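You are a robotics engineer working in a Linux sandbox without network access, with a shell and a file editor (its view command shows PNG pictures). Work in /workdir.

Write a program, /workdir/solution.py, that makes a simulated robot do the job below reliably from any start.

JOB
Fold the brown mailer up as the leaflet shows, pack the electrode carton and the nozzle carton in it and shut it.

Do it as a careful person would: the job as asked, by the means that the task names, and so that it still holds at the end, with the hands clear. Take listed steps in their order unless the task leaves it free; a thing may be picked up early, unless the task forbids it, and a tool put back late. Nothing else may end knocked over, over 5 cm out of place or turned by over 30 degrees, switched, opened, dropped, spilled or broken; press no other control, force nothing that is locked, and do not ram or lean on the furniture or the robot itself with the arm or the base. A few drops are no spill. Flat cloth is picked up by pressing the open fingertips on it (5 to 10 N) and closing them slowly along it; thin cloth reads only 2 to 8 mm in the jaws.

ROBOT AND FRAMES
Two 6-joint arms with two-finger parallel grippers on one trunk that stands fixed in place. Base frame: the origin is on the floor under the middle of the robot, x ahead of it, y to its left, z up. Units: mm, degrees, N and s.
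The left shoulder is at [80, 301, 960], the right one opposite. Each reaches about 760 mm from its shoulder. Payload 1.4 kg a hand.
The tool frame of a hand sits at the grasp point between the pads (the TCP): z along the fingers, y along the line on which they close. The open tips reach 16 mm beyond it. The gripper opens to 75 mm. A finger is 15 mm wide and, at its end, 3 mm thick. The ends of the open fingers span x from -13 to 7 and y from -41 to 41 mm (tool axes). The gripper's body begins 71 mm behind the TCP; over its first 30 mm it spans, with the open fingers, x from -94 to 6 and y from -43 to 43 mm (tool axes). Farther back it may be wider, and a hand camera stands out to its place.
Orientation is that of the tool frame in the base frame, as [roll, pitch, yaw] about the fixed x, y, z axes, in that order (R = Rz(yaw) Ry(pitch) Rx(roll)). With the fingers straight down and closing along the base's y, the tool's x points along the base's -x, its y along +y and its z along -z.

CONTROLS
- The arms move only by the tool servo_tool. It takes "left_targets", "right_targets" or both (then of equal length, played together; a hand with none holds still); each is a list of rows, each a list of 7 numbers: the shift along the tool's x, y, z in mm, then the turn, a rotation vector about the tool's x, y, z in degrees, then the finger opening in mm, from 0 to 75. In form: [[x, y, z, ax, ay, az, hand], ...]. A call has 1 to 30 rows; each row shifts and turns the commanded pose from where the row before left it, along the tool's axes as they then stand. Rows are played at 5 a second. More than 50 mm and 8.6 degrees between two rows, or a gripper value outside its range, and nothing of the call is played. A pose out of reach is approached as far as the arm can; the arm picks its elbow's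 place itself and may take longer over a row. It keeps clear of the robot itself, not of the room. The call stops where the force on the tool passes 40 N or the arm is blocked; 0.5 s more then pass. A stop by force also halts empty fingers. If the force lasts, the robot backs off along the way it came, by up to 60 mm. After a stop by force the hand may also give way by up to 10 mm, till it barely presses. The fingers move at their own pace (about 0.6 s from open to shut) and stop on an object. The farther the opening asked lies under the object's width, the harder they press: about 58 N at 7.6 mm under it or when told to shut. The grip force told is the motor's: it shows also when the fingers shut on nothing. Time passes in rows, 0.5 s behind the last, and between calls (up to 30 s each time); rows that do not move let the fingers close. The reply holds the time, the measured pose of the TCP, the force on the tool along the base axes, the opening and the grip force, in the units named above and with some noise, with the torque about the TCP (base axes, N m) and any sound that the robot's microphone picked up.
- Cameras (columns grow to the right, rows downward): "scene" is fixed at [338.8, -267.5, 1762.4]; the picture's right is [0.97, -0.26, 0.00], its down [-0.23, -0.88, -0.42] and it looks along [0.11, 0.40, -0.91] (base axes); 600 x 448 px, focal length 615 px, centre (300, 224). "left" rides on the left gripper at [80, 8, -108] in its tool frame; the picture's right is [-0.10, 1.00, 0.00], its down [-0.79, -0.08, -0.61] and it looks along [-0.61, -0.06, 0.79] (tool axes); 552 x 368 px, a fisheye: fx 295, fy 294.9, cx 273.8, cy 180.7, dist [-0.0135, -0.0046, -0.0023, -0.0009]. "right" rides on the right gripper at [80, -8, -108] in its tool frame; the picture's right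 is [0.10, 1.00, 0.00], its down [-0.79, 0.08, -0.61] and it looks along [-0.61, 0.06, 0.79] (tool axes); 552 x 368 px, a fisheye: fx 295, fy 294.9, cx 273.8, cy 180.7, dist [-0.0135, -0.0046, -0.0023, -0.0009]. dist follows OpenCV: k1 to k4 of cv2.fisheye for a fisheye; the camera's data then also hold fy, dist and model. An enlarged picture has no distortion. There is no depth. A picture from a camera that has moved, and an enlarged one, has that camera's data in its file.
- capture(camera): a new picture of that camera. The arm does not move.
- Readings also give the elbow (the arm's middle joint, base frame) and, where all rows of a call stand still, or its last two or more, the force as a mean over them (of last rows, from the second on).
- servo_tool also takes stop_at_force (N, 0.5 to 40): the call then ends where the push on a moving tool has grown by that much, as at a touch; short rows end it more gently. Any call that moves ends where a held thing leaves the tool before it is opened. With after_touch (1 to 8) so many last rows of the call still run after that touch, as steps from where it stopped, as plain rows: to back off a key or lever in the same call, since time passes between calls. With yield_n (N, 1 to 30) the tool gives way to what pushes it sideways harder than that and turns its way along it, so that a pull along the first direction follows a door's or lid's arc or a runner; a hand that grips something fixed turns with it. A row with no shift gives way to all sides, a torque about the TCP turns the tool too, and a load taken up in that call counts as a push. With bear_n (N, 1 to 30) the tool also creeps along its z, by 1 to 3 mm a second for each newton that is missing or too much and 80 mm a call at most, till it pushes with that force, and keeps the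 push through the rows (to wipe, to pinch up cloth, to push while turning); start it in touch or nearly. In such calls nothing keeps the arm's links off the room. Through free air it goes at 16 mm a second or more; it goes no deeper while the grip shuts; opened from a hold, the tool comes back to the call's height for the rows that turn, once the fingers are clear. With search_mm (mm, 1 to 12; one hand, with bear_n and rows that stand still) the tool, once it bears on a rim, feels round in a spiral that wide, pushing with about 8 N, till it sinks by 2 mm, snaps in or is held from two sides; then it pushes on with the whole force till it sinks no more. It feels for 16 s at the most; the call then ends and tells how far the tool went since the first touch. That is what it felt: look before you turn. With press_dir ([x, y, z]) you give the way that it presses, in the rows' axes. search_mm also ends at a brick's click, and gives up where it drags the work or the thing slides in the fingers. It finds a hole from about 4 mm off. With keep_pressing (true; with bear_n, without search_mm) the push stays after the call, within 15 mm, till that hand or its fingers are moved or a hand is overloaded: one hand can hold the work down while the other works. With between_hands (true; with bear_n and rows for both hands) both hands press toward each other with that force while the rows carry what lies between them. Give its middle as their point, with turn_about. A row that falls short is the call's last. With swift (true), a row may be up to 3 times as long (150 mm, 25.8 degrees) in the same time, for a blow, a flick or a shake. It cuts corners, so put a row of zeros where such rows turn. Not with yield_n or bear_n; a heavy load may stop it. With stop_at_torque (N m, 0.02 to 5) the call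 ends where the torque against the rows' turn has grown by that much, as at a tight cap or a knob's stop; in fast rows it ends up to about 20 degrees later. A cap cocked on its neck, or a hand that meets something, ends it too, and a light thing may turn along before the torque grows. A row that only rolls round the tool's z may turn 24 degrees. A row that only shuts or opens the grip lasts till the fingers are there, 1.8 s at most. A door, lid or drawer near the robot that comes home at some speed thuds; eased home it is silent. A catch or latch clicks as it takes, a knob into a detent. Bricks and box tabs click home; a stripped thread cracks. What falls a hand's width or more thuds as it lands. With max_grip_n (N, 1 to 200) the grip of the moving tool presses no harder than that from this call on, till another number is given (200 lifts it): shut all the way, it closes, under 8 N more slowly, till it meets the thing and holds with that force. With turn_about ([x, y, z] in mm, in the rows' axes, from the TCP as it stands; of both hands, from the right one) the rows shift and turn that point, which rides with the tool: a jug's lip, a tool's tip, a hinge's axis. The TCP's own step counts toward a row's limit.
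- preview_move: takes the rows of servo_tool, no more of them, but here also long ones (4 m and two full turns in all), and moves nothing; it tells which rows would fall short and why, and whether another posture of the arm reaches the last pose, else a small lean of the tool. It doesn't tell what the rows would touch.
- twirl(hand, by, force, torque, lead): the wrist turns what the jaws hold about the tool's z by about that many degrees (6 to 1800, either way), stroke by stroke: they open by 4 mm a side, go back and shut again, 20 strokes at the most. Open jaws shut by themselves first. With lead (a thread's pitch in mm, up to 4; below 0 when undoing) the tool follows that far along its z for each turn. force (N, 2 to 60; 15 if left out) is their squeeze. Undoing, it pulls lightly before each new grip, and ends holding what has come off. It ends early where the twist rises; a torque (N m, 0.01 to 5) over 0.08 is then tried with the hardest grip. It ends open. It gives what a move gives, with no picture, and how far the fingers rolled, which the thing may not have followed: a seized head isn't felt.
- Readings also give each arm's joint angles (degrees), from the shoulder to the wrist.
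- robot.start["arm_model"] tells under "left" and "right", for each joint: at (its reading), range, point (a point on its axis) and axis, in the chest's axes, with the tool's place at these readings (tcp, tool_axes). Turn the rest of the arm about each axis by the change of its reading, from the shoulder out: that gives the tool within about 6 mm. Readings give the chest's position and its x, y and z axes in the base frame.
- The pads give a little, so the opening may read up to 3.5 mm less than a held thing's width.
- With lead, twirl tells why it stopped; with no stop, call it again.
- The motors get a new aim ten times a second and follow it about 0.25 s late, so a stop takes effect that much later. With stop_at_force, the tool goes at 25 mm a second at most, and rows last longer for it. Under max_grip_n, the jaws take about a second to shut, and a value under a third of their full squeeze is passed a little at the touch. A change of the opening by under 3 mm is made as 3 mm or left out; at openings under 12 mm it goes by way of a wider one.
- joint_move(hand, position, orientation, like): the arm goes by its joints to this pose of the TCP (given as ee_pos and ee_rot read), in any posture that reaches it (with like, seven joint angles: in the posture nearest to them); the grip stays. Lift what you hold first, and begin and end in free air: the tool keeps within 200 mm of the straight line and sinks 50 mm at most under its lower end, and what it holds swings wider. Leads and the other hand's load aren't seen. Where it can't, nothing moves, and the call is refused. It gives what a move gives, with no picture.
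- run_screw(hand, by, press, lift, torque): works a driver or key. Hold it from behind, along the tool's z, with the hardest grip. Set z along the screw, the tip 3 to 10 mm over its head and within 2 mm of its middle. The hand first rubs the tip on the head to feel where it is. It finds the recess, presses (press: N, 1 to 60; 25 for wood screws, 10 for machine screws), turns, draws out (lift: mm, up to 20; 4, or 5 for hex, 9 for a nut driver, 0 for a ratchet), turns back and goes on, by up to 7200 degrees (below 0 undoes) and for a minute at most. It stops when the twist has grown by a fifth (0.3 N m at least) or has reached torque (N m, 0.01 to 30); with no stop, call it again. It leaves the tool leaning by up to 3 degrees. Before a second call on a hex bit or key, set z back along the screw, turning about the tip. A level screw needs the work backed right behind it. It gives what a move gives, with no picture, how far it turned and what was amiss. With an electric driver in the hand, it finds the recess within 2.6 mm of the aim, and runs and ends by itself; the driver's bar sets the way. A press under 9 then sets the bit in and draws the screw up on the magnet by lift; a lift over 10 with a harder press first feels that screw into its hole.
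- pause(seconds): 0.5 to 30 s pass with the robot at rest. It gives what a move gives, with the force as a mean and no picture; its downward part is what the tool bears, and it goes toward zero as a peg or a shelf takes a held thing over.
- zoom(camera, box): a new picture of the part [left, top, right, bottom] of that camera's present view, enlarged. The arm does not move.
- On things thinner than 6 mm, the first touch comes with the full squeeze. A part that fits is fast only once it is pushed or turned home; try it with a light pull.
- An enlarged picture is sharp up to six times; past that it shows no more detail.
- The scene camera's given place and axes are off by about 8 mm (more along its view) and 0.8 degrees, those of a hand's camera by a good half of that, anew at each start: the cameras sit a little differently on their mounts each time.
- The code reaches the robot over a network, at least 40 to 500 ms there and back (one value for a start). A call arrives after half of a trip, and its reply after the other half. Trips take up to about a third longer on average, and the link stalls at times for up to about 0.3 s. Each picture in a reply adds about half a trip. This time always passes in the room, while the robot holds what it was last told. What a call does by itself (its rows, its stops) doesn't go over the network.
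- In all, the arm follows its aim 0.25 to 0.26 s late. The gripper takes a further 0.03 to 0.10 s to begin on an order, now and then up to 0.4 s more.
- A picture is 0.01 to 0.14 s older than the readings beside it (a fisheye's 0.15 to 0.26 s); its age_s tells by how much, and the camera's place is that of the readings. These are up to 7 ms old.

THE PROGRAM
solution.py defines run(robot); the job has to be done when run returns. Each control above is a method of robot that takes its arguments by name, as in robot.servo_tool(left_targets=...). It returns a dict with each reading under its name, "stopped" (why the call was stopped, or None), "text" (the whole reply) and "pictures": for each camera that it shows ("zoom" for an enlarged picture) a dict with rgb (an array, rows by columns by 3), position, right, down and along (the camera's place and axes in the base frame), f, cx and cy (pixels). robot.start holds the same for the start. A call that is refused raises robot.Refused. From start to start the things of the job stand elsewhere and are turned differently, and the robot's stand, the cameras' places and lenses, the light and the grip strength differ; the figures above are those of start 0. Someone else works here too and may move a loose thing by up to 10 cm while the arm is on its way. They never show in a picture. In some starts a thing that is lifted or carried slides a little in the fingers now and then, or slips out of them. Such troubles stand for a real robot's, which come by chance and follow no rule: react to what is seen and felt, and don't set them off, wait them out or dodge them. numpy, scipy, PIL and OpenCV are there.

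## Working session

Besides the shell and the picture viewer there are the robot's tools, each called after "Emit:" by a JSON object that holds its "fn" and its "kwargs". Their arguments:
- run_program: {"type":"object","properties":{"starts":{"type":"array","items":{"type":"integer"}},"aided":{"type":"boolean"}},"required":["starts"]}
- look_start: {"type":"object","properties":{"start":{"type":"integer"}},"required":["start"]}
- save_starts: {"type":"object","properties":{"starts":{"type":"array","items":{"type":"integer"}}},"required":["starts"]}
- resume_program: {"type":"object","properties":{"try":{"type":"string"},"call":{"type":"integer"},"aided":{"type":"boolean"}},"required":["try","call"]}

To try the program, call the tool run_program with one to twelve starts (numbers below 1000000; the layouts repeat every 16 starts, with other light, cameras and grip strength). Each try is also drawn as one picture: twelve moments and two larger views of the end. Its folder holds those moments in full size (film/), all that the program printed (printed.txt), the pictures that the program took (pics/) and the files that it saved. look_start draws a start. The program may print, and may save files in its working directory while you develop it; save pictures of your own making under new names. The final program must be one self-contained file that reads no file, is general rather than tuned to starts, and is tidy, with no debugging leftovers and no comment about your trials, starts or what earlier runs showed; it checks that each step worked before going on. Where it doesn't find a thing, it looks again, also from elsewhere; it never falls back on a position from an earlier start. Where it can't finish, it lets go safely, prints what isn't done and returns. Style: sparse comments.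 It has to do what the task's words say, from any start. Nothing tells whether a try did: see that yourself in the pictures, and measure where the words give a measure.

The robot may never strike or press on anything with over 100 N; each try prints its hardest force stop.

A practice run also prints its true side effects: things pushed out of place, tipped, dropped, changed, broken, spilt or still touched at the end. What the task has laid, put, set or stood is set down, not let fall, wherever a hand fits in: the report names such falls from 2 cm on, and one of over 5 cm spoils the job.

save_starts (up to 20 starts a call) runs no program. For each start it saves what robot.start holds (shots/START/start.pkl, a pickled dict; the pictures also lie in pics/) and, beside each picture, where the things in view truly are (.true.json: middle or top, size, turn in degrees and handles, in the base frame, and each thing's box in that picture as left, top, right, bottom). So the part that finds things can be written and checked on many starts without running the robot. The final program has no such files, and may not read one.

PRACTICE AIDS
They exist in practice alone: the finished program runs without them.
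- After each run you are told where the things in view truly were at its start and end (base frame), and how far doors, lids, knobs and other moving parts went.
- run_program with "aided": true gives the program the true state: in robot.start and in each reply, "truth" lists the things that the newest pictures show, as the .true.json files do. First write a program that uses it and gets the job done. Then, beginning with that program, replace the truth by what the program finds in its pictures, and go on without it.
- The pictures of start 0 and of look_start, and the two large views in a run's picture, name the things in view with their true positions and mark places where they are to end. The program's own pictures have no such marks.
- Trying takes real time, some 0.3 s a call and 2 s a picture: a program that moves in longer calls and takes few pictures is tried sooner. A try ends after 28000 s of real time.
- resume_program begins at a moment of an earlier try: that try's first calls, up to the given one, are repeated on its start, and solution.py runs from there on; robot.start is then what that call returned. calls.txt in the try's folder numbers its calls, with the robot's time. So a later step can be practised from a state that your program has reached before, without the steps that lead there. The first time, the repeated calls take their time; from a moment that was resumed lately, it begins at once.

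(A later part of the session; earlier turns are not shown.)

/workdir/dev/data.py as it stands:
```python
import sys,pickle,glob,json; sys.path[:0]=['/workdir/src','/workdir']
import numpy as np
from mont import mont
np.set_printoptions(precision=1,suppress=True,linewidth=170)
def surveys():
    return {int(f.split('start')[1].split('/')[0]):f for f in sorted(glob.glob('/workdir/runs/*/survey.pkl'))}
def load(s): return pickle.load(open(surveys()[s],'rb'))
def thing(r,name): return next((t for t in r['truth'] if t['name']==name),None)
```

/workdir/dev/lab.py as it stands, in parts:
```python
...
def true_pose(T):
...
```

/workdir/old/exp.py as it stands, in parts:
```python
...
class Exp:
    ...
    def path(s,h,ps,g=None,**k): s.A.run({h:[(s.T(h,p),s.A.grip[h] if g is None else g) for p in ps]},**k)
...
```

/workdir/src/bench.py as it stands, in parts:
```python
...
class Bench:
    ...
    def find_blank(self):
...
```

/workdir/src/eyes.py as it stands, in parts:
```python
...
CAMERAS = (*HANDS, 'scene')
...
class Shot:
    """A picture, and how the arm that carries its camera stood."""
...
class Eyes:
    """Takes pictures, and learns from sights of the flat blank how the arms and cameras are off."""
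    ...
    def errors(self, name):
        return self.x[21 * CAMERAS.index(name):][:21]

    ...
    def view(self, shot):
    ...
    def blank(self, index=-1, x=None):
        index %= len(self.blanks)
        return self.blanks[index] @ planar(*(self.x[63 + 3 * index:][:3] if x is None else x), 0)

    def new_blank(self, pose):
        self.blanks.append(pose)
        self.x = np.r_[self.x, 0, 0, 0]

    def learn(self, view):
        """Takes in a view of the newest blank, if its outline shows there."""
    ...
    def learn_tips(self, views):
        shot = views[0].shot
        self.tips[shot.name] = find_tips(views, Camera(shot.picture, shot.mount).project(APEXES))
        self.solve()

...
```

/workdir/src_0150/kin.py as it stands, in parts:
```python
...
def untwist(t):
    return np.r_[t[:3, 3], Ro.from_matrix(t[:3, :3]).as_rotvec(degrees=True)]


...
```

Emit:
{"fn": "run_program", "kwargs": {"starts": [28,29,30,31,32,33], "aided": true}}

```text
start 28: the program ran to its end; ended at 6 s after 5 calls; force stops 0; side effects: none; picture: runs/065_start28/film.png
truly, at the start (base frame, mm): brown mailer middle [420.0, 16.0, 741.0], turned -111.0 degrees; electrode carton middle [537.0, 250.0, 748.0], turned -20.0 degrees; brown mailer inside top [424.0, 15.0, 743.0], turned -111.0 degrees; nozzle carton middle [530.0, -272.0, 748.0], turned 27.0 degrees; brown mailer left front ear middle [384.0, 145.0, 741.0], turned to -0.0 degrees (shut 90.0, open 0.0); brown mailer right inner wall middle [355.0, -155.0, 741.0], turned to -0.0 degrees (shut 90.0, open 0.0); brown mailer left inner wall middle [485.0, 187.0, 741.0], turned to -0.0 degrees (shut 90.0, open 0.0); brown mailer left wall top middle [474.0, 157.0, 741.0], turned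 to -0.0 degrees (shut 90.0, open 0.0); brown mailer right wall top middle [366.0, -125.0, 741.0], turned to -0.0 degrees (shut 90.0, open 0.0); brown mailer left outer wall middle [462.0, 126.0, 741.0], turned to -0.0 degrees (shut 90.0, open 0.0)
truly, at the end (base frame, mm): brown mailer middle [420.0, 16.0, 741.0], turned -111.0 degrees; electrode carton middle [537.0, 250.0, 748.0], turned -20.0 degrees; brown mailer inside top [424.0, 15.0, 743.0], turned -111.0 degrees; nozzle carton middle [530.0, -272.0, 748.0], turned 27.0 degrees; brown mailer right inner wall middle [355.0, -155.0, 741.0], turned to -0.0 degrees (shut 90.0, open 0.0); brown mailer left front ear middle [384.0, 145.0, 741.0], turned to -0.0 degrees (shut 90.0, open 0.0); brown mailer right wall top middle [366.0, -125.0, 741.0], turned to -0.0 degrees (shut 90.0, open 0.0)
truly, parts that move: brown mailer left front ear turns from 90 (shut) to 0 (open) degrees: -0 at the start, -0 to -0 on the way, -0 at the end; brown mailer right inner wall turns from 90 (shut) to 0 (open) degrees: -0 at the start, -0 to -0 on the way, -0 at the end; brown mailer left inner wall turns from 90 (shut) to 0 (open) degrees: -0 at the start, -0 to -0 on the way, -0 at the end; brown mailer left wall top turns from 90 (shut) to 0 (open) degrees: -0 at the start, -0 to -0 on the way, -0 at the end; brown mailer right wall top turns from 90 (shut) to 0 (open) degrees: -0 at the start, -0 to -0 on the way, -0 at the end; brown mailer left outer wall turns from 90 (shut) to 0 (open) degrees: -0 at the start, -0 to -0 on the way, -0 at the end
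5 SPOT electrode scene True -3.7,30.6/0
5 SPOT nozzle scene True 17.1,11.5/1
le "/workdir/src/bench.py", line 156, in survey
    eyes.learn(views[0])
    ~~~~~~~~~~^^^^^^^^^^
  File "/workdir/src/eyes.py", line 83, in learn
    self.solve()
    ~~~~~~~~~~^^
  File "/workdir/src/eyes.py", line 108, in solve
    miss = misses(subject, self.x[used])
  File "/workdir/src/eyes.py", line 94, in misses
    uv = Camera(*shot.camera(z)).project(apply(self.blank(index, z[21:]), local))
                 ~~~~~~~~~~~^^^
  File "/workdir/src/eyes.py", line 24, in camera
    lens = errors[18:] + (FISHEYE_GAIN * (self.name in HANDS), 0, 0)
           ~~~~~~~~~~~~^~~~~~~~~~~~~~~~~~~~~~~~~~~~~~~~~~~~~~~~~~~~~
ValueError: operands could not be broadcast together with shapes (6,) (3,)

start 29: the program ran to its end; ended at 9 s after 5 calls; force stops 0; side effects: none; picture: runs/065_start29/film.png
truly, at the start (base frame, mm): brown mailer middle [407.0, 25.0, 741.0], turned -79.0 degrees; electrode carton middle [457.0, 452.0, 748.0], turned 62.0 degrees; brown mailer inside top [411.0, 26.0, 743.0], turned -79.0 degrees; nozzle carton middle [374.0, -269.0, 748.0], turned 167.0 degrees; brown mailer left inner wall middle [373.0, 205.0, 741.0], turned to -0.0 degrees (shut 90.0, open 0.0); brown mailer left wall top middle [379.0, 173.0, 741.0], turned to -0.0 degrees (shut 90.0, open 0.0); brown mailer left outer wall middle [385.0, 141.0, 741.0], turned to -0.0 degrees (shut 90.0, open 0.0); brown mailer left front ear middle [309.0, 116.0, 741.0], turned to -0.0 degrees (shut 90.0, open 0.0); brown mailer right front ear middle [349.0, -95.0, 741.0], turned to -0.0 degrees (shut 90.0, open 0.0); brown mailer left back ear middle [466.0, 145.0, 741.0], turned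 to 0.0 degrees (shut 90.0, open 0.0); brown mailer right outer wall middle [429.0, -91.0, 741.0], turned to -0.0 degrees (shut 90.0, open 0.0); brown mailer right wall top middle [435.0, -123.0, 741.0], turned to -0.0 degrees (shut 90.0, open 0.0); brown mailer front wall middle [328.0, 10.0, 741.0], turned to 0.0 degrees (shut 90.0, open 0.0); brown mailer right inner wall middle [441.0, -155.0, 741.0], turned to -0.0 degrees (shut 90.0, open 0.0); brown mailer left lid wing middle [547.0, 151.0, 741.0], turned to 0.0 degrees (shut 90.0, open 0.0); brown mailer back wall middle [487.0, 40.0, 741.0], turned to -0.0 degrees (shut 90.0, open 0.0)
truly, at the end (base frame, mm): brown mailer middle [407.0, 25.0, 741.0], turned -79.0 degrees; electrode carton middle [457.0, 452.0, 748.0], turned 62.0 degrees; brown mailer inside top [411.0, 26.0, 743.0], turned -79.0 degrees; nozzle carton middle [374.0, -269.0, 748.0], turned 167.0 degrees; brown mailer left inner wall middle [373.0, 205.0, 741.0], turned to -0.0 degrees (shut 90.0, open 0.0); brown mailer left wall top middle [379.0, 173.0, 741.0], turned to -0.0 degrees (shut 90.0, open 0.0)
truly, parts that move: brown mailer left inner wall turns from 90 (shut) to 0 (open) degrees: -0 at the start, -0 to -0 on the way, -0 at the end; brown mailer left wall top turns from 90 (shut) to 0 (open) degrees: -0 at the start, -0 to -0 on the way, -0 at the end; brown mailer left outer wall turns from 90 (shut) to 0 (open) degrees: -0 at the start, -0 to -0 on the way, -0 at the end; brown mailer left front ear turns from 90 (shut) to 0 (open) degrees: -0 at the start, -0 to -0 on the way, -0 at the end; brown mailer right front ear turns from 90 (shut) to 0 (open) degrees: -0 at the start, -0 to -0 on the way, -0 at the end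; brown mailer left back ear turns from 90 (shut) to 0 (open) degrees: 0 at the start, 0 to 0 on the way, 0 at the end; brown mailer right outer wall turns from 90 (shut) to 0 (open) degrees: -0 at the start, -0 to -0 on the way, -0 at the end; brown mailer right wall top turns from 90 (shut) to 0 (open) degrees: -0 at the start, -0 to -0 on the way, -0 at the end
5 SPOT electrode scene True 11.2,0.3/0
5 SPOT nozzle scene True 9.4,-5.0/-1
le "/workdir/src/bench.py", line 156, in survey
    eyes.learn(views[0])
    ~~~~~~~~~~^^^^^^^^^^
  File "/workdir/src/eyes.py", line 83, in learn
    self.solve()
    ~~~~~~~~~~^^
  File "/workdir/src/eyes.py", line 108, in solve
    miss = misses(subject, self.x[used])
  File "/workdir/src/eyes.py", line 94, in misses
    uv = Camera(*shot.camera(z)).project(apply(self.blank(index, z[21:]), local))
                 ~~~~~~~~~~~^^^
  File "/workdir/src/eyes.py", line 24, in camera
    lens = errors[18:] + (FISHEYE_GAIN * (self.name in HANDS), 0, 0)
           ~~~~~~~~~~~~^~~~~~~~~~~~~~~~~~~~~~~~~~~~~~~~~~~~~~~~~~~~~
ValueError: operands could not be broadcast together with shapes (6,) (3,)

start 30: the program ran to its end; ended at 8 s after 5 calls; force stops 0; side effects: none; picture: runs/065_start30/film.png
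truly, at the start (base frame, mm): brown mailer middle [374.0, 60.0, 741.0], turned -86.0 degrees; electrode carton middle [340.0, 415.0, 748.0], turned 61.0 degrees; brown mailer inside top [378.0, 61.0, 743.0], turned -86.0 degrees; nozzle carton middle [440.0, -198.0, 748.0], turned 62.0 degrees; brown mailer right front ear middle [303.0, -53.0, 741.0], turned to -0.0 degrees (shut 90.0, open 0.0); brown mailer front wall middle [293.0, 54.0, 741.0], turned to 0.0 degrees (shut 90.0, open 0.0); brown mailer right outer wall middle [383.0, -57.0, 741.0], turned to -0.0 degrees (shut 90.0, open 0.0); brown mailer right wall top middle [385.0, -90.0, 741.0], turned to -0.0 degrees (shut 90.0, open 0.0); brown mailer right inner wall middle [388.0, -122.0, 741.0], turned to -0.0 degrees (shut 90.0, open 0.0); brown mailer right back ear middle [461.0, -41.0, 741.0], turned to 0.0 degrees (shut 90.0, open 0.0); brown mailer left front ear middle [286.0, 161.0, 741.0], turned to -0.0 degrees (shut 90.0, open 0.0); brown mailer back wall middle [455.0, 67.0, 741.0], turned to -0.0 degrees (shut 90.0, open 0.0); brown mailer left outer wall middle [365.0, 178.0, 741.0], turned to -0.0 degrees (shut 90.0, open 0.0); brown mailer left wall top middle [362.0, 211.0, 741.0], turned to -0.0 degrees (shut 90.0, open 0.0); brown mailer right lid wing middle [542.0, -25.0, 741.0], turned to 0.0 degrees (shut 90.0, open 0.0); brown mailer left back ear middle [445.0, 174.0, 741.0], turned to 0.0 degrees (shut 90.0, open 0.0)
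truly, at the end (base frame, mm): brown mailer middle [374.0, 60.0, 741.0], turned -86.0 degrees; electrode carton middle [340.0, 415.0, 748.0], turned 61.0 degrees; brown mailer inside top [378.0, 61.0, 743.0], turned -86.0 degrees; nozzle carton middle [440.0, -198.0, 748.0], turned 62.0 degrees; brown mailer left inner wall middle [360.0, 243.0, 741.0], turned to -0.0 degrees (shut 90.0, open 0.0); brown mailer left wall top middle [362.0, 211.0, 741.0], turned to -0.0 degrees (shut 90.0, open 0.0); brown mailer left front ear middle [286.0, 161.0, 741.0], turned to -0.0 degrees (shut 90.0, open 0.0); brown mailer left outer wall middle [365.0, 178.0, 741.0], turned to -0.0 degrees (shut 90.0, open 0.0); brown mailer left back ear middle [445.0, 174.0, 741.0], turned to 0.0 degrees (shut 90.0, open 0.0)
truly, parts that move: brown mailer right front ear turns from 90 (shut) to 0 (open) degrees: -0 at the start, -0 to -0 on the way, -0 at the end; brown mailer front wall turns from 90 (shut) to 0 (open) degrees: 0 at the start, 0 to 0 on the way, 0 at the end; brown mailer right outer wall turns from 90 (shut) to 0 (open) degrees: -0 at the start, -0 to -0 on the way, -0 at the end; brown mailer right wall top turns from 90 (shut) to 0 (open) degrees: -0 at the start, -0 to -0 on the way, -0 at the end; brown mailer right inner wall turns from 90 (shut) to 0 (open) degrees: -0 at the start, -0 to -0 on the way, -0 at the end; brown mailer right back ear turns from 90 (shut) to 0 (open) degrees: 0 at the start, 0 to 0 on the way, 0 at the end; brown mailer left front ear turns from 90 (shut) to 0 (open) degrees: -0 at the start, -0 to -0 on the way, -0 at the end; brown mailer back wall turns from 90 (shut) to 0 (open) degrees: -0 at the start, -0 to -0 on the way,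 -0 at the end
5 SPOT electrode scene True 5.3,0.7/-1
5 SPOT nozzle scene True 2.7,-0.8/0
le "/workdir/src/bench.py", line 156, in survey
    eyes.learn(views[0])
    ~~~~~~~~~~^^^^^^^^^^
  File "/workdir/src/eyes.py", line 83, in learn
    self.solve()
    ~~~~~~~~~~^^
  File "/workdir/src/eyes.py", line 108, in solve
    miss = misses(subject, self.x[used])
  File "/workdir/src/eyes.py", line 94, in misses
    uv = Camera(*shot.camera(z)).project(apply(self.blank(index, z[21:]), local))
                 ~~~~~~~~~~~^^^
  File "/workdir/src/eyes.py", line 24, in camera
    lens = errors[18:] + (FISHEYE_GAIN * (self.name in HANDS), 0, 0)
           ~~~~~~~~~~~~^~~~~~~~~~~~~~~~~~~~~~~~~~~~~~~~~~~~~~~~~~~~~
ValueError: operands could not be broadcast together with shapes (6,) (3,)

start 31: the program ran to its end; ended at 9 s after 5 calls; force stops 0; side effects: none; picture: runs/065_start31/film.png
truly, at the start (base frame, mm): brown mailer middle [372.0, -27.0, 741.0], turned -117.0 degrees; electrode carton middle [434.0, 260.0, 748.0], turned 56.0 degrees; brown mailer inside top [375.0, -29.0, 743.0], turned -117.0 degrees; nozzle carton middle [359.0, -342.0, 748.0], turned -171.0 degrees; brown mailer left front ear middle [350.0, 104.0, 741.0], turned to -0.0 degrees (shut 90.0, open 0.0); brown mailer front wall middle [300.0, 9.0, 741.0], turned to 0.0 degrees (shut 90.0, open 0.0); brown mailer left outer wall middle [425.0, 78.0, 741.0], turned to -0.0 degrees (shut 90.0, open 0.0); brown mailer left wall top middle [440.0, 107.0, 741.0], turned to -0.0 degrees (shut 90.0, open 0.0); brown mailer left inner wall middle [455.0, 136.0, 741.0], turned to -0.0 degrees (shut 90.0, open 0.0); brown mailer left back ear middle [491.0, 32.0, 741.0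], turned to 0.0 degrees (shut 90.0, open 0.0); brown mailer right front ear middle [252.0, -87.0, 741.0], turned to -0.0 degrees (shut 90.0, open 0.0); brown mailer back wall middle [444.0, -64.0, 741.0], turned to -0.0 degrees (shut 90.0, open 0.0); brown mailer right outer wall middle [318.0, -133.0, 741.0], turned to -0.0 degrees (shut 90.0, open 0.0); brown mailer right wall top middle [303.0, -162.0, 741.0], turned to -0.0 degrees (shut 90.0, open 0.0); brown mailer left lid wing middle [560.0, -13.0, 741.0], turned to 0.0 degrees (shut 90.0, open 0.0); brown mailer right back ear middle [394.0, -159.0, 741.0], turned to 0.0 degrees (shut 90.0, open 0.0)
truly, at the end (base frame, mm): brown mailer middle [372.0, -27.0, 741.0], turned -117.0 degrees; electrode carton middle [434.0, 260.0, 748.0], turned 56.0 degrees; brown mailer inside top [375.0, -29.0, 743.0], turned -117.0 degrees; nozzle carton middle [359.0, -342.0, 748.0], turned -171.0 degrees; brown mailer right inner wall middle [289.0, -190.0, 741.0], turned to -0.0 degrees (shut 90.0, open 0.0); brown mailer right wall top middle [303.0, -162.0, 741.0], turned to -0.0 degrees (shut 90.0, open 0.0); brown mailer right outer wall middle [318.0, -133.0, 741.0], turned to -0.0 degrees (shut 90.0, open 0.0); brown mailer right back ear middle [394.0, -159.0, 741.0], turned to 0.0 degrees (shut 90.0, open 0.0)
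truly, parts that move: brown mailer left front ear turns from 90 (shut) to 0 (open) degrees: -0 at the start, -0 to -0 on the way, -0 at the end; brown mailer front wall turns from 90 (shut) to 0 (open) degrees: 0 at the start, 0 to 0 on the way, 0 at the end; brown mailer left outer wall turns from 90 (shut) to 0 (open) degrees: -0 at the start, -0 to -0 on the way, -0 at the end; brown mailer left wall top turns from 90 (shut) to 0 (open) degrees: -0 at the start, -0 to -0 on the way, -0 at the end; brown mailer left inner wall turns from 90 (shut) to 0 (open) degrees: -0 at the start, -0 to -0 on the way, -0 at the end; brown mailer left back ear turns from 90 (shut) to 0 (open) degrees: 0 at the start, 0 to 0 on the way, 0 at the end; brown mailer right front ear turns from 90 (shut) to 0 (open) degrees: -0 at the start, -0 to -0 on the way, -0 at the end; brown mailer back wall turns from 90 (shut) to 0 (open) degrees: -0 at the start, -0 to -0 on the way, -0 at the end
5 SPOT electrode scene True 32.7,5.2/0
5 SPOT nozzle scene True -16.3,-19.7/1
le "/workdir/src/bench.py", line 156, in survey
    eyes.learn(views[0])
    ~~~~~~~~~~^^^^^^^^^^
  File "/workdir/src/eyes.py", line 83, in learn
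    self.solve()
    ~~~~~~~~~~^^
  File "/workdir/src/eyes.py", line 108, in solve
    miss = misses(subject, self.x[used])
  File "/workdir/src/eyes.py", line 94, in misses
    uv = Camera(*shot.camera(z)).project(apply(self.blank(index, z[21:]), local))
                 ~~~~~~~~~~~^^^
  File "/workdir/src/eyes.py", line 24, in camera
    lens = errors[18:] + (FISHEYE_GAIN * (self.name in HANDS), 0, 0)
           ~~~~~~~~~~~~^~~~~~~~~~~~~~~~~~~~~~~~~~~~~~~~~~~~~~~~~~~~~
ValueError: operands could not be broadcast together with shapes (6,) (3,)

start 32: the program ran to its end; ended at 6 s after 5 calls; force stops 0; side effects: none; picture: runs/065_start32/film.png
truly, at the start (base frame, mm): brown mailer middle [453.0, 150.0, 741.0], turned -125.0 degrees; electrode carton middle [400.0, 385.0, 748.0], turned -27.0 degrees; brown mailer inside top [456.0, 147.0, 743.0], turned -125.0 degrees; nozzle carton middle [399.0, -64.0, 748.0], turned 71.0 degrees; brown mailer front wall middle [387.0, 196.0, 741.0], turned to 0.0 degrees (shut 90.0, open 0.0); brown mailer left front ear middle [449.0, 283.0, 741.0], turned to -0.0 degrees (shut 90.0, open 0.0); brown mailer right front ear middle [326.0, 107.0, 741.0], turned to -0.0 degrees (shut 90.0, open 0.0); brown mailer left outer wall middle [520.0, 246.0, 741.0], turned to -0.0 degrees (shut 90.0, open 0.0); brown mailer right outer wall middle [385.0, 53.0, 741.0], turned to -0.0 degrees (shut 90.0, open 0.0); brown mailer left wall top middle [539.0, 273.0, 741.0], turned to -0.0 degrees (shut 90.0, open 0.0); brown mailer right wall top middle [366.0, 26.0, 741.0], turned to -0.0 degrees (shut 90.0, open 0.0); brown mailer left inner wall middle [557.0, 299.0, 741.0], turned to -0.0 degrees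 (shut 90.0, open 0.0); brown mailer right inner wall middle [348.0, 0.0, 741.0], turned to -0.0 degrees (shut 90.0, open 0.0); brown mailer back wall middle [519.0, 103.0, 741.0], turned to -0.0 degrees (shut 90.0, open 0.0); brown mailer left back ear middle [580.0, 192.0, 741.0], turned to 0.0 degrees (shut 90.0, open 0.0); brown mailer right back ear middle [457.0, 16.0, 741.0], turned to 0.0 degrees (shut 90.0, open 0.0)
truly, at the end (base frame, mm): brown mailer middle [453.0, 150.0, 741.0], turned -125.0 degrees; electrode carton middle [400.0, 385.0, 748.0], turned -27.0 degrees; brown mailer inside top [456.0, 147.0, 743.0], turned -125.0 degrees; nozzle carton middle [399.0, -64.0, 748.0], turned 71.0 degrees; brown mailer left front ear middle [449.0, 283.0, 741.0], turned to -0.0 degrees (shut 90.0, open 0.0); brown mailer front wall middle [387.0, 196.0, 741.0], turned to 0.0 degrees (shut 90.0, open 0.0)
truly, parts that move: brown mailer front wall turns from 90 (shut) to 0 (open) degrees: 0 at the start, 0 to 0 on the way, 0 at the end; brown mailer left front ear turns from 90 (shut) to 0 (open) degrees: -0 at the start, -0 to -0 on the way, -0 at the end; brown mailer right front ear turns from 90 (shut) to 0 (open) degrees: -0 at the start, -0 to -0 on the way, -0 at the end; brown mailer left outer wall turns from 90 (shut) to 0 (open) degrees: -0 at the start, -0 to -0 on the way, -0 at the end; brown mailer right outer wall turns from 90 (shut) to 0 (open) degrees: -0 at the start, -0 to -0 on the way, -0 at the end; brown mailer left wall top turns from 90 (shut) to 0 (open) degrees: -0 at the start, -0 to -0 on the way, -0 at the end; brown mailer right wall top turns from 90 (shut) to 0 (open) degrees: -0 at the start, -0 to -0 on the way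, -0 at the end; brown mailer left inner wall turns from 90 (shut) to 0 (open) degrees: -0 at the start, -0 to -0 on the way, -0 at the end
5 SPOT electrode scene True 4.9,3.6/1
5 SPOT nozzle scene True 5.4,-3.4/1
le "/workdir/src/bench.py", line 156, in survey
    eyes.learn(views[0])
    ~~~~~~~~~~^^^^^^^^^^
  File "/workdir/src/eyes.py", line 83, in learn
    self.solve()
    ~~~~~~~~~~^^
  File "/workdir/src/eyes.py", line 108, in solve
    miss = misses(subject, self.x[used])
  File "/workdir/src/eyes.py", line 94, in misses
    uv = Camera(*shot.camera(z)).project(apply(self.blank(index, z[21:]), local))
                 ~~~~~~~~~~~^^^
  File "/workdir/src/eyes.py", line 24, in camera
    lens = errors[18:] + (FISHEYE_GAIN * (self.name in HANDS), 0, 0)
           ~~~~~~~~~~~~^~~~~~~~~~~~~~~~~~~~~~~~~~~~~~~~~~~~~~~~~~~~~
ValueError: operands could not be broadcast together with shapes (6,) (3,)

start 33: the program ran to its end; ended at 7 s after 5 calls; force stops 0; side effects: none; picture: runs/065_start33/film.png
truly, at the start (base frame, mm): brown mailer middle [435.0, -82.0, 741.0], turned -62.0 degrees; electrode carton middle [583.0, 248.0, 748.0], turned 35.0 degrees; brown mailer inside top [439.0, -80.0, 743.0], turned -62.0 degrees; nozzle carton middle [577.0, -315.0, 748.0], turned -31.0 degrees; brown mailer left inner wall middle [350.0, 80.0, 741.0], turned to -0.0 degrees (shut 90.0, open 0.0); brown mailer left wall top middle [365.0, 51.0, 741.0], turned to -0.0 degrees (shut 90.0, open 0.0); brown mailer left outer wall middle [380.0, 22.0, 741.0], turned to -0.0 degrees (shut 90.0, open 0.0); brown mailer left front ear middle [315.0, -24.0, 741.0], turned to -0.0 degrees (shut 90.0, open 0.0); brown mailer left back ear middle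 [456.0, 50.0, 741.0], turned to 0.0 degrees (shut 90.0, open 0.0); brown mailer left lid wing middle [532.0, 80.0, 741.0], turned to 0.0 degrees (shut 90.0, open 0.0); brown mailer front wall middle [364.0, -120.0, 741.0], turned to 0.0 degrees (shut 90.0, open 0.0); brown mailer back wall middle [507.0, -45.0, 741.0], turned to -0.0 degrees (shut 90.0, open 0.0); brown mailer lid middle [577.0, -8.0, 741.0], turned to -0.0 degrees (shut 90.0, open 0.0); brown mailer right front ear middle [415.0, -214.0, 741.0], turned to -0.0 degrees (shut 90.0, open 0.0); brown mailer tuck flap middle [644.0, 28.0, 741.0], turned to -0.0 degrees (shut 90.0, open 0.0); brown mailer right outer wall middle [490.0, -187.0, 741.0], turned to -0.0 degrees (shut 90.0, open 0.0)
truly, at the end (base frame, mm): brown mailer middle [435.0, -82.0, 741.0], turned -62.0 degrees; electrode carton middle [583.0, 248.0, 748.0], turned 35.0 degrees; brown mailer inside top [439.0, -80.0, 743.0], turned -62.0 degrees; nozzle carton middle [577.0, -315.0, 748.0], turned -31.0 degrees; brown mailer right front ear middle [415.0, -214.0, 741.0], turned to -0.0 degrees (shut 90.0, open 0.0)
truly, parts that move: brown mailer left inner wall turns from 90 (shut) to 0 (open) degrees: -0 at the start, -0 to -0 on the way, -0 at the end; brown mailer left wall top turns from 90 (shut) to 0 (open) degrees: -0 at the start, -0 to -0 on the way, -0 at the end; brown mailer left outer wall turns from 90 (shut) to 0 (open) degrees: -0 at the start, -0 to -0 on the way, -0 at the end; brown mailer left front ear turns from 90 (shut) to 0 (open) degrees: -0 at the start, -0 to -0 on the way, -0 at the end; brown mailer left back ear turns from 90 (shut) to 0 (open) degrees: 0 at the start, 0 to 0 on the way,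 0 at the end; brown mailer left lid wing turns from 90 (shut) to 0 (open) degrees: 0 at the start, 0 to 0 on the way, 0 at the end; brown mailer front wall turns from 90 (shut) to 0 (open) degrees: 0 at the start, 0 to 0 on the way, 0 at the end; brown mailer back wall turns from 90 (shut) to 0 (open) degrees: -0 at the start, -0 to -0 on the way, -0 at the end
5 SPOT electrode scene True -22.1,-8.9/-1
5 SPOT nozzle scene True -2.4,-21.3/-1
le "/workdir/src/bench.py", line 156, in survey
    eyes.learn(views[0])
    ~~~~~~~~~~^^^^^^^^^^
  File "/workdir/src/eyes.py", line 83, in learn
    self.solve()
    ~~~~~~~~~~^^
  File "/workdir/src/eyes.py", line 108, in solve
    miss = misses(subject, self.x[used])
  File "/workdir/src/eyes.py", line 94, in misses
    uv = Camera(*shot.camera(z)).project(apply(self.blank(index, z[21:]), local))
                 ~~~~~~~~~~~^^^
  File "/workdir/src/eyes.py", line 24, in camera
    lens = errors[18:] + (FISHEYE_GAIN * (self.name in HANDS), 0, 0)
           ~~~~~~~~~~~~^~~~~~~~~~~~~~~~~~~~~~~~~~~~~~~~~~~~~~~~~~~~~
ValueError: operands could not be broadcast together with shapes (6,) (3,)
```

```bash
cd /workdir; sed -i 's/lens = errors\[18:\] + /lens = errors[18:21] + /' src/eyes.py
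cat > dev/t_eyes.py <<'E'
import sys; sys.path.insert(0,'/workdir/dev')
from lab import *
from data import load
class R:
    def __init__(s,start): s.start=start
for st in map(int,sys.argv[1:]):
    D=load(st); rig=Rig(R(D['start'])); E=Eyes(rig); rig.last=D['parked']; t=time.time()
    v=E.view(Shot(rig,'scene',D['scene']['pictures']['scene'])); pose,share=find_blank(v); E.new_blank(pose)
    ok=[E.learn(E.view(Shot(rig,'scene',D['zoom']['pictures']['zoom'])))]
    for h in HANDS:
        own=[]
        for w in [w for w in D['views'] if w['h']==h][:8]:
            rig.last=w['r']; v=E.view(Shot(rig,h,w['pic'])); ok.append(E.learn(v)); own+=[v]*ok[-1]
        E.learn_tips(own)
    P=true_pose(D['scene']['truth'])
    print(st,round(share,2),''.join(str(int(k)) for k in ok),untwist(inv(P)@E.blank())[[0,1,5]],'cpu',round(time.time()-t))
    for n in CAMERAS: print('  ',E.errors(n))
E
python3 dev/t_eyes.py 16 21 24
```

```text
16 1.05 11111111111111111 [-9.   3.   0.4] cpu 7
   [-0.6  0.2 -0.3 -1.2  0.8  2.7  0.8  3.3  3.8  0.2 -0.7 -0.2 -1.6 -7.6 -2.8  0.1  0.  -0.4  0.7 -1.9 -2.1]
   [ 0.4  0.7 -1.2 -2.4  0.2  2.4 -1.8 -2.1  5.2  0.  -0.6  0.   0.9  0.9 -1.9  0.1  0.1 -0.3  0.2 -0.3 -0. ]
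   [ 0.   0.   0.   0.   0.   0.   0.   0.   0.   0.   0.   0.  10.3  5.3  5.8  0.1 -0.1 -0.7  0.1 -0.   0. ]
21 1.07 11111011111110111 [-4.9 -7.9  0.9] cpu 7
   [-0.7 -0.4 -0.6  3.7  1.6 -1.6  1.6  0.8 -2.8 -0.3  0.4 -0.1 -2.  -3.4  8.4 -0.4  0.  -0.   0.3  0.5  1.4]
   [ 1.2 -0.2 -0.  -1.   0.3  0.8 -1.3 -0.6  3.6 -0.2 -0.4 -0.   0.8 -2.4 -3.9 -0.4 -0.1 -0.3  0.3  0.6  1.5]
   [ 0.   0.   0.   0.   0.   0.   0.   0.   0.   0.   0.   0.   1.9 -0.9 -4.7 -1.  -0.1 -0.9  0.  -0.   0. ]
24 0.84 11111111111110111 [-3.3 -3.6 -1.3] cpu 7
   [ 1.   0.4 -0.9 -1.  -0.4 -0.9 -1.9  2.   3.1 -0.2 -0.7 -0.   0.3 -3.7 -2.5  0.3 -0.   0.1 -0.2 -1.3 -1. ]
   [-1.8  0.8 -0.6  3.2 -0.6  0.9  2.2 -2.2  2.2  0.1 -0.5  0.2  3.  -5.  -5.4 -0.1 -0.1  0.  -0.3  0.4  0.3]
   [ 0.   0.   0.   0.   0.   0.   0.   0.   0.   0.   0.   0.  -0.5  2.8 -4.   0.6  0.2  1.4 -0.   0.   0. ]
```

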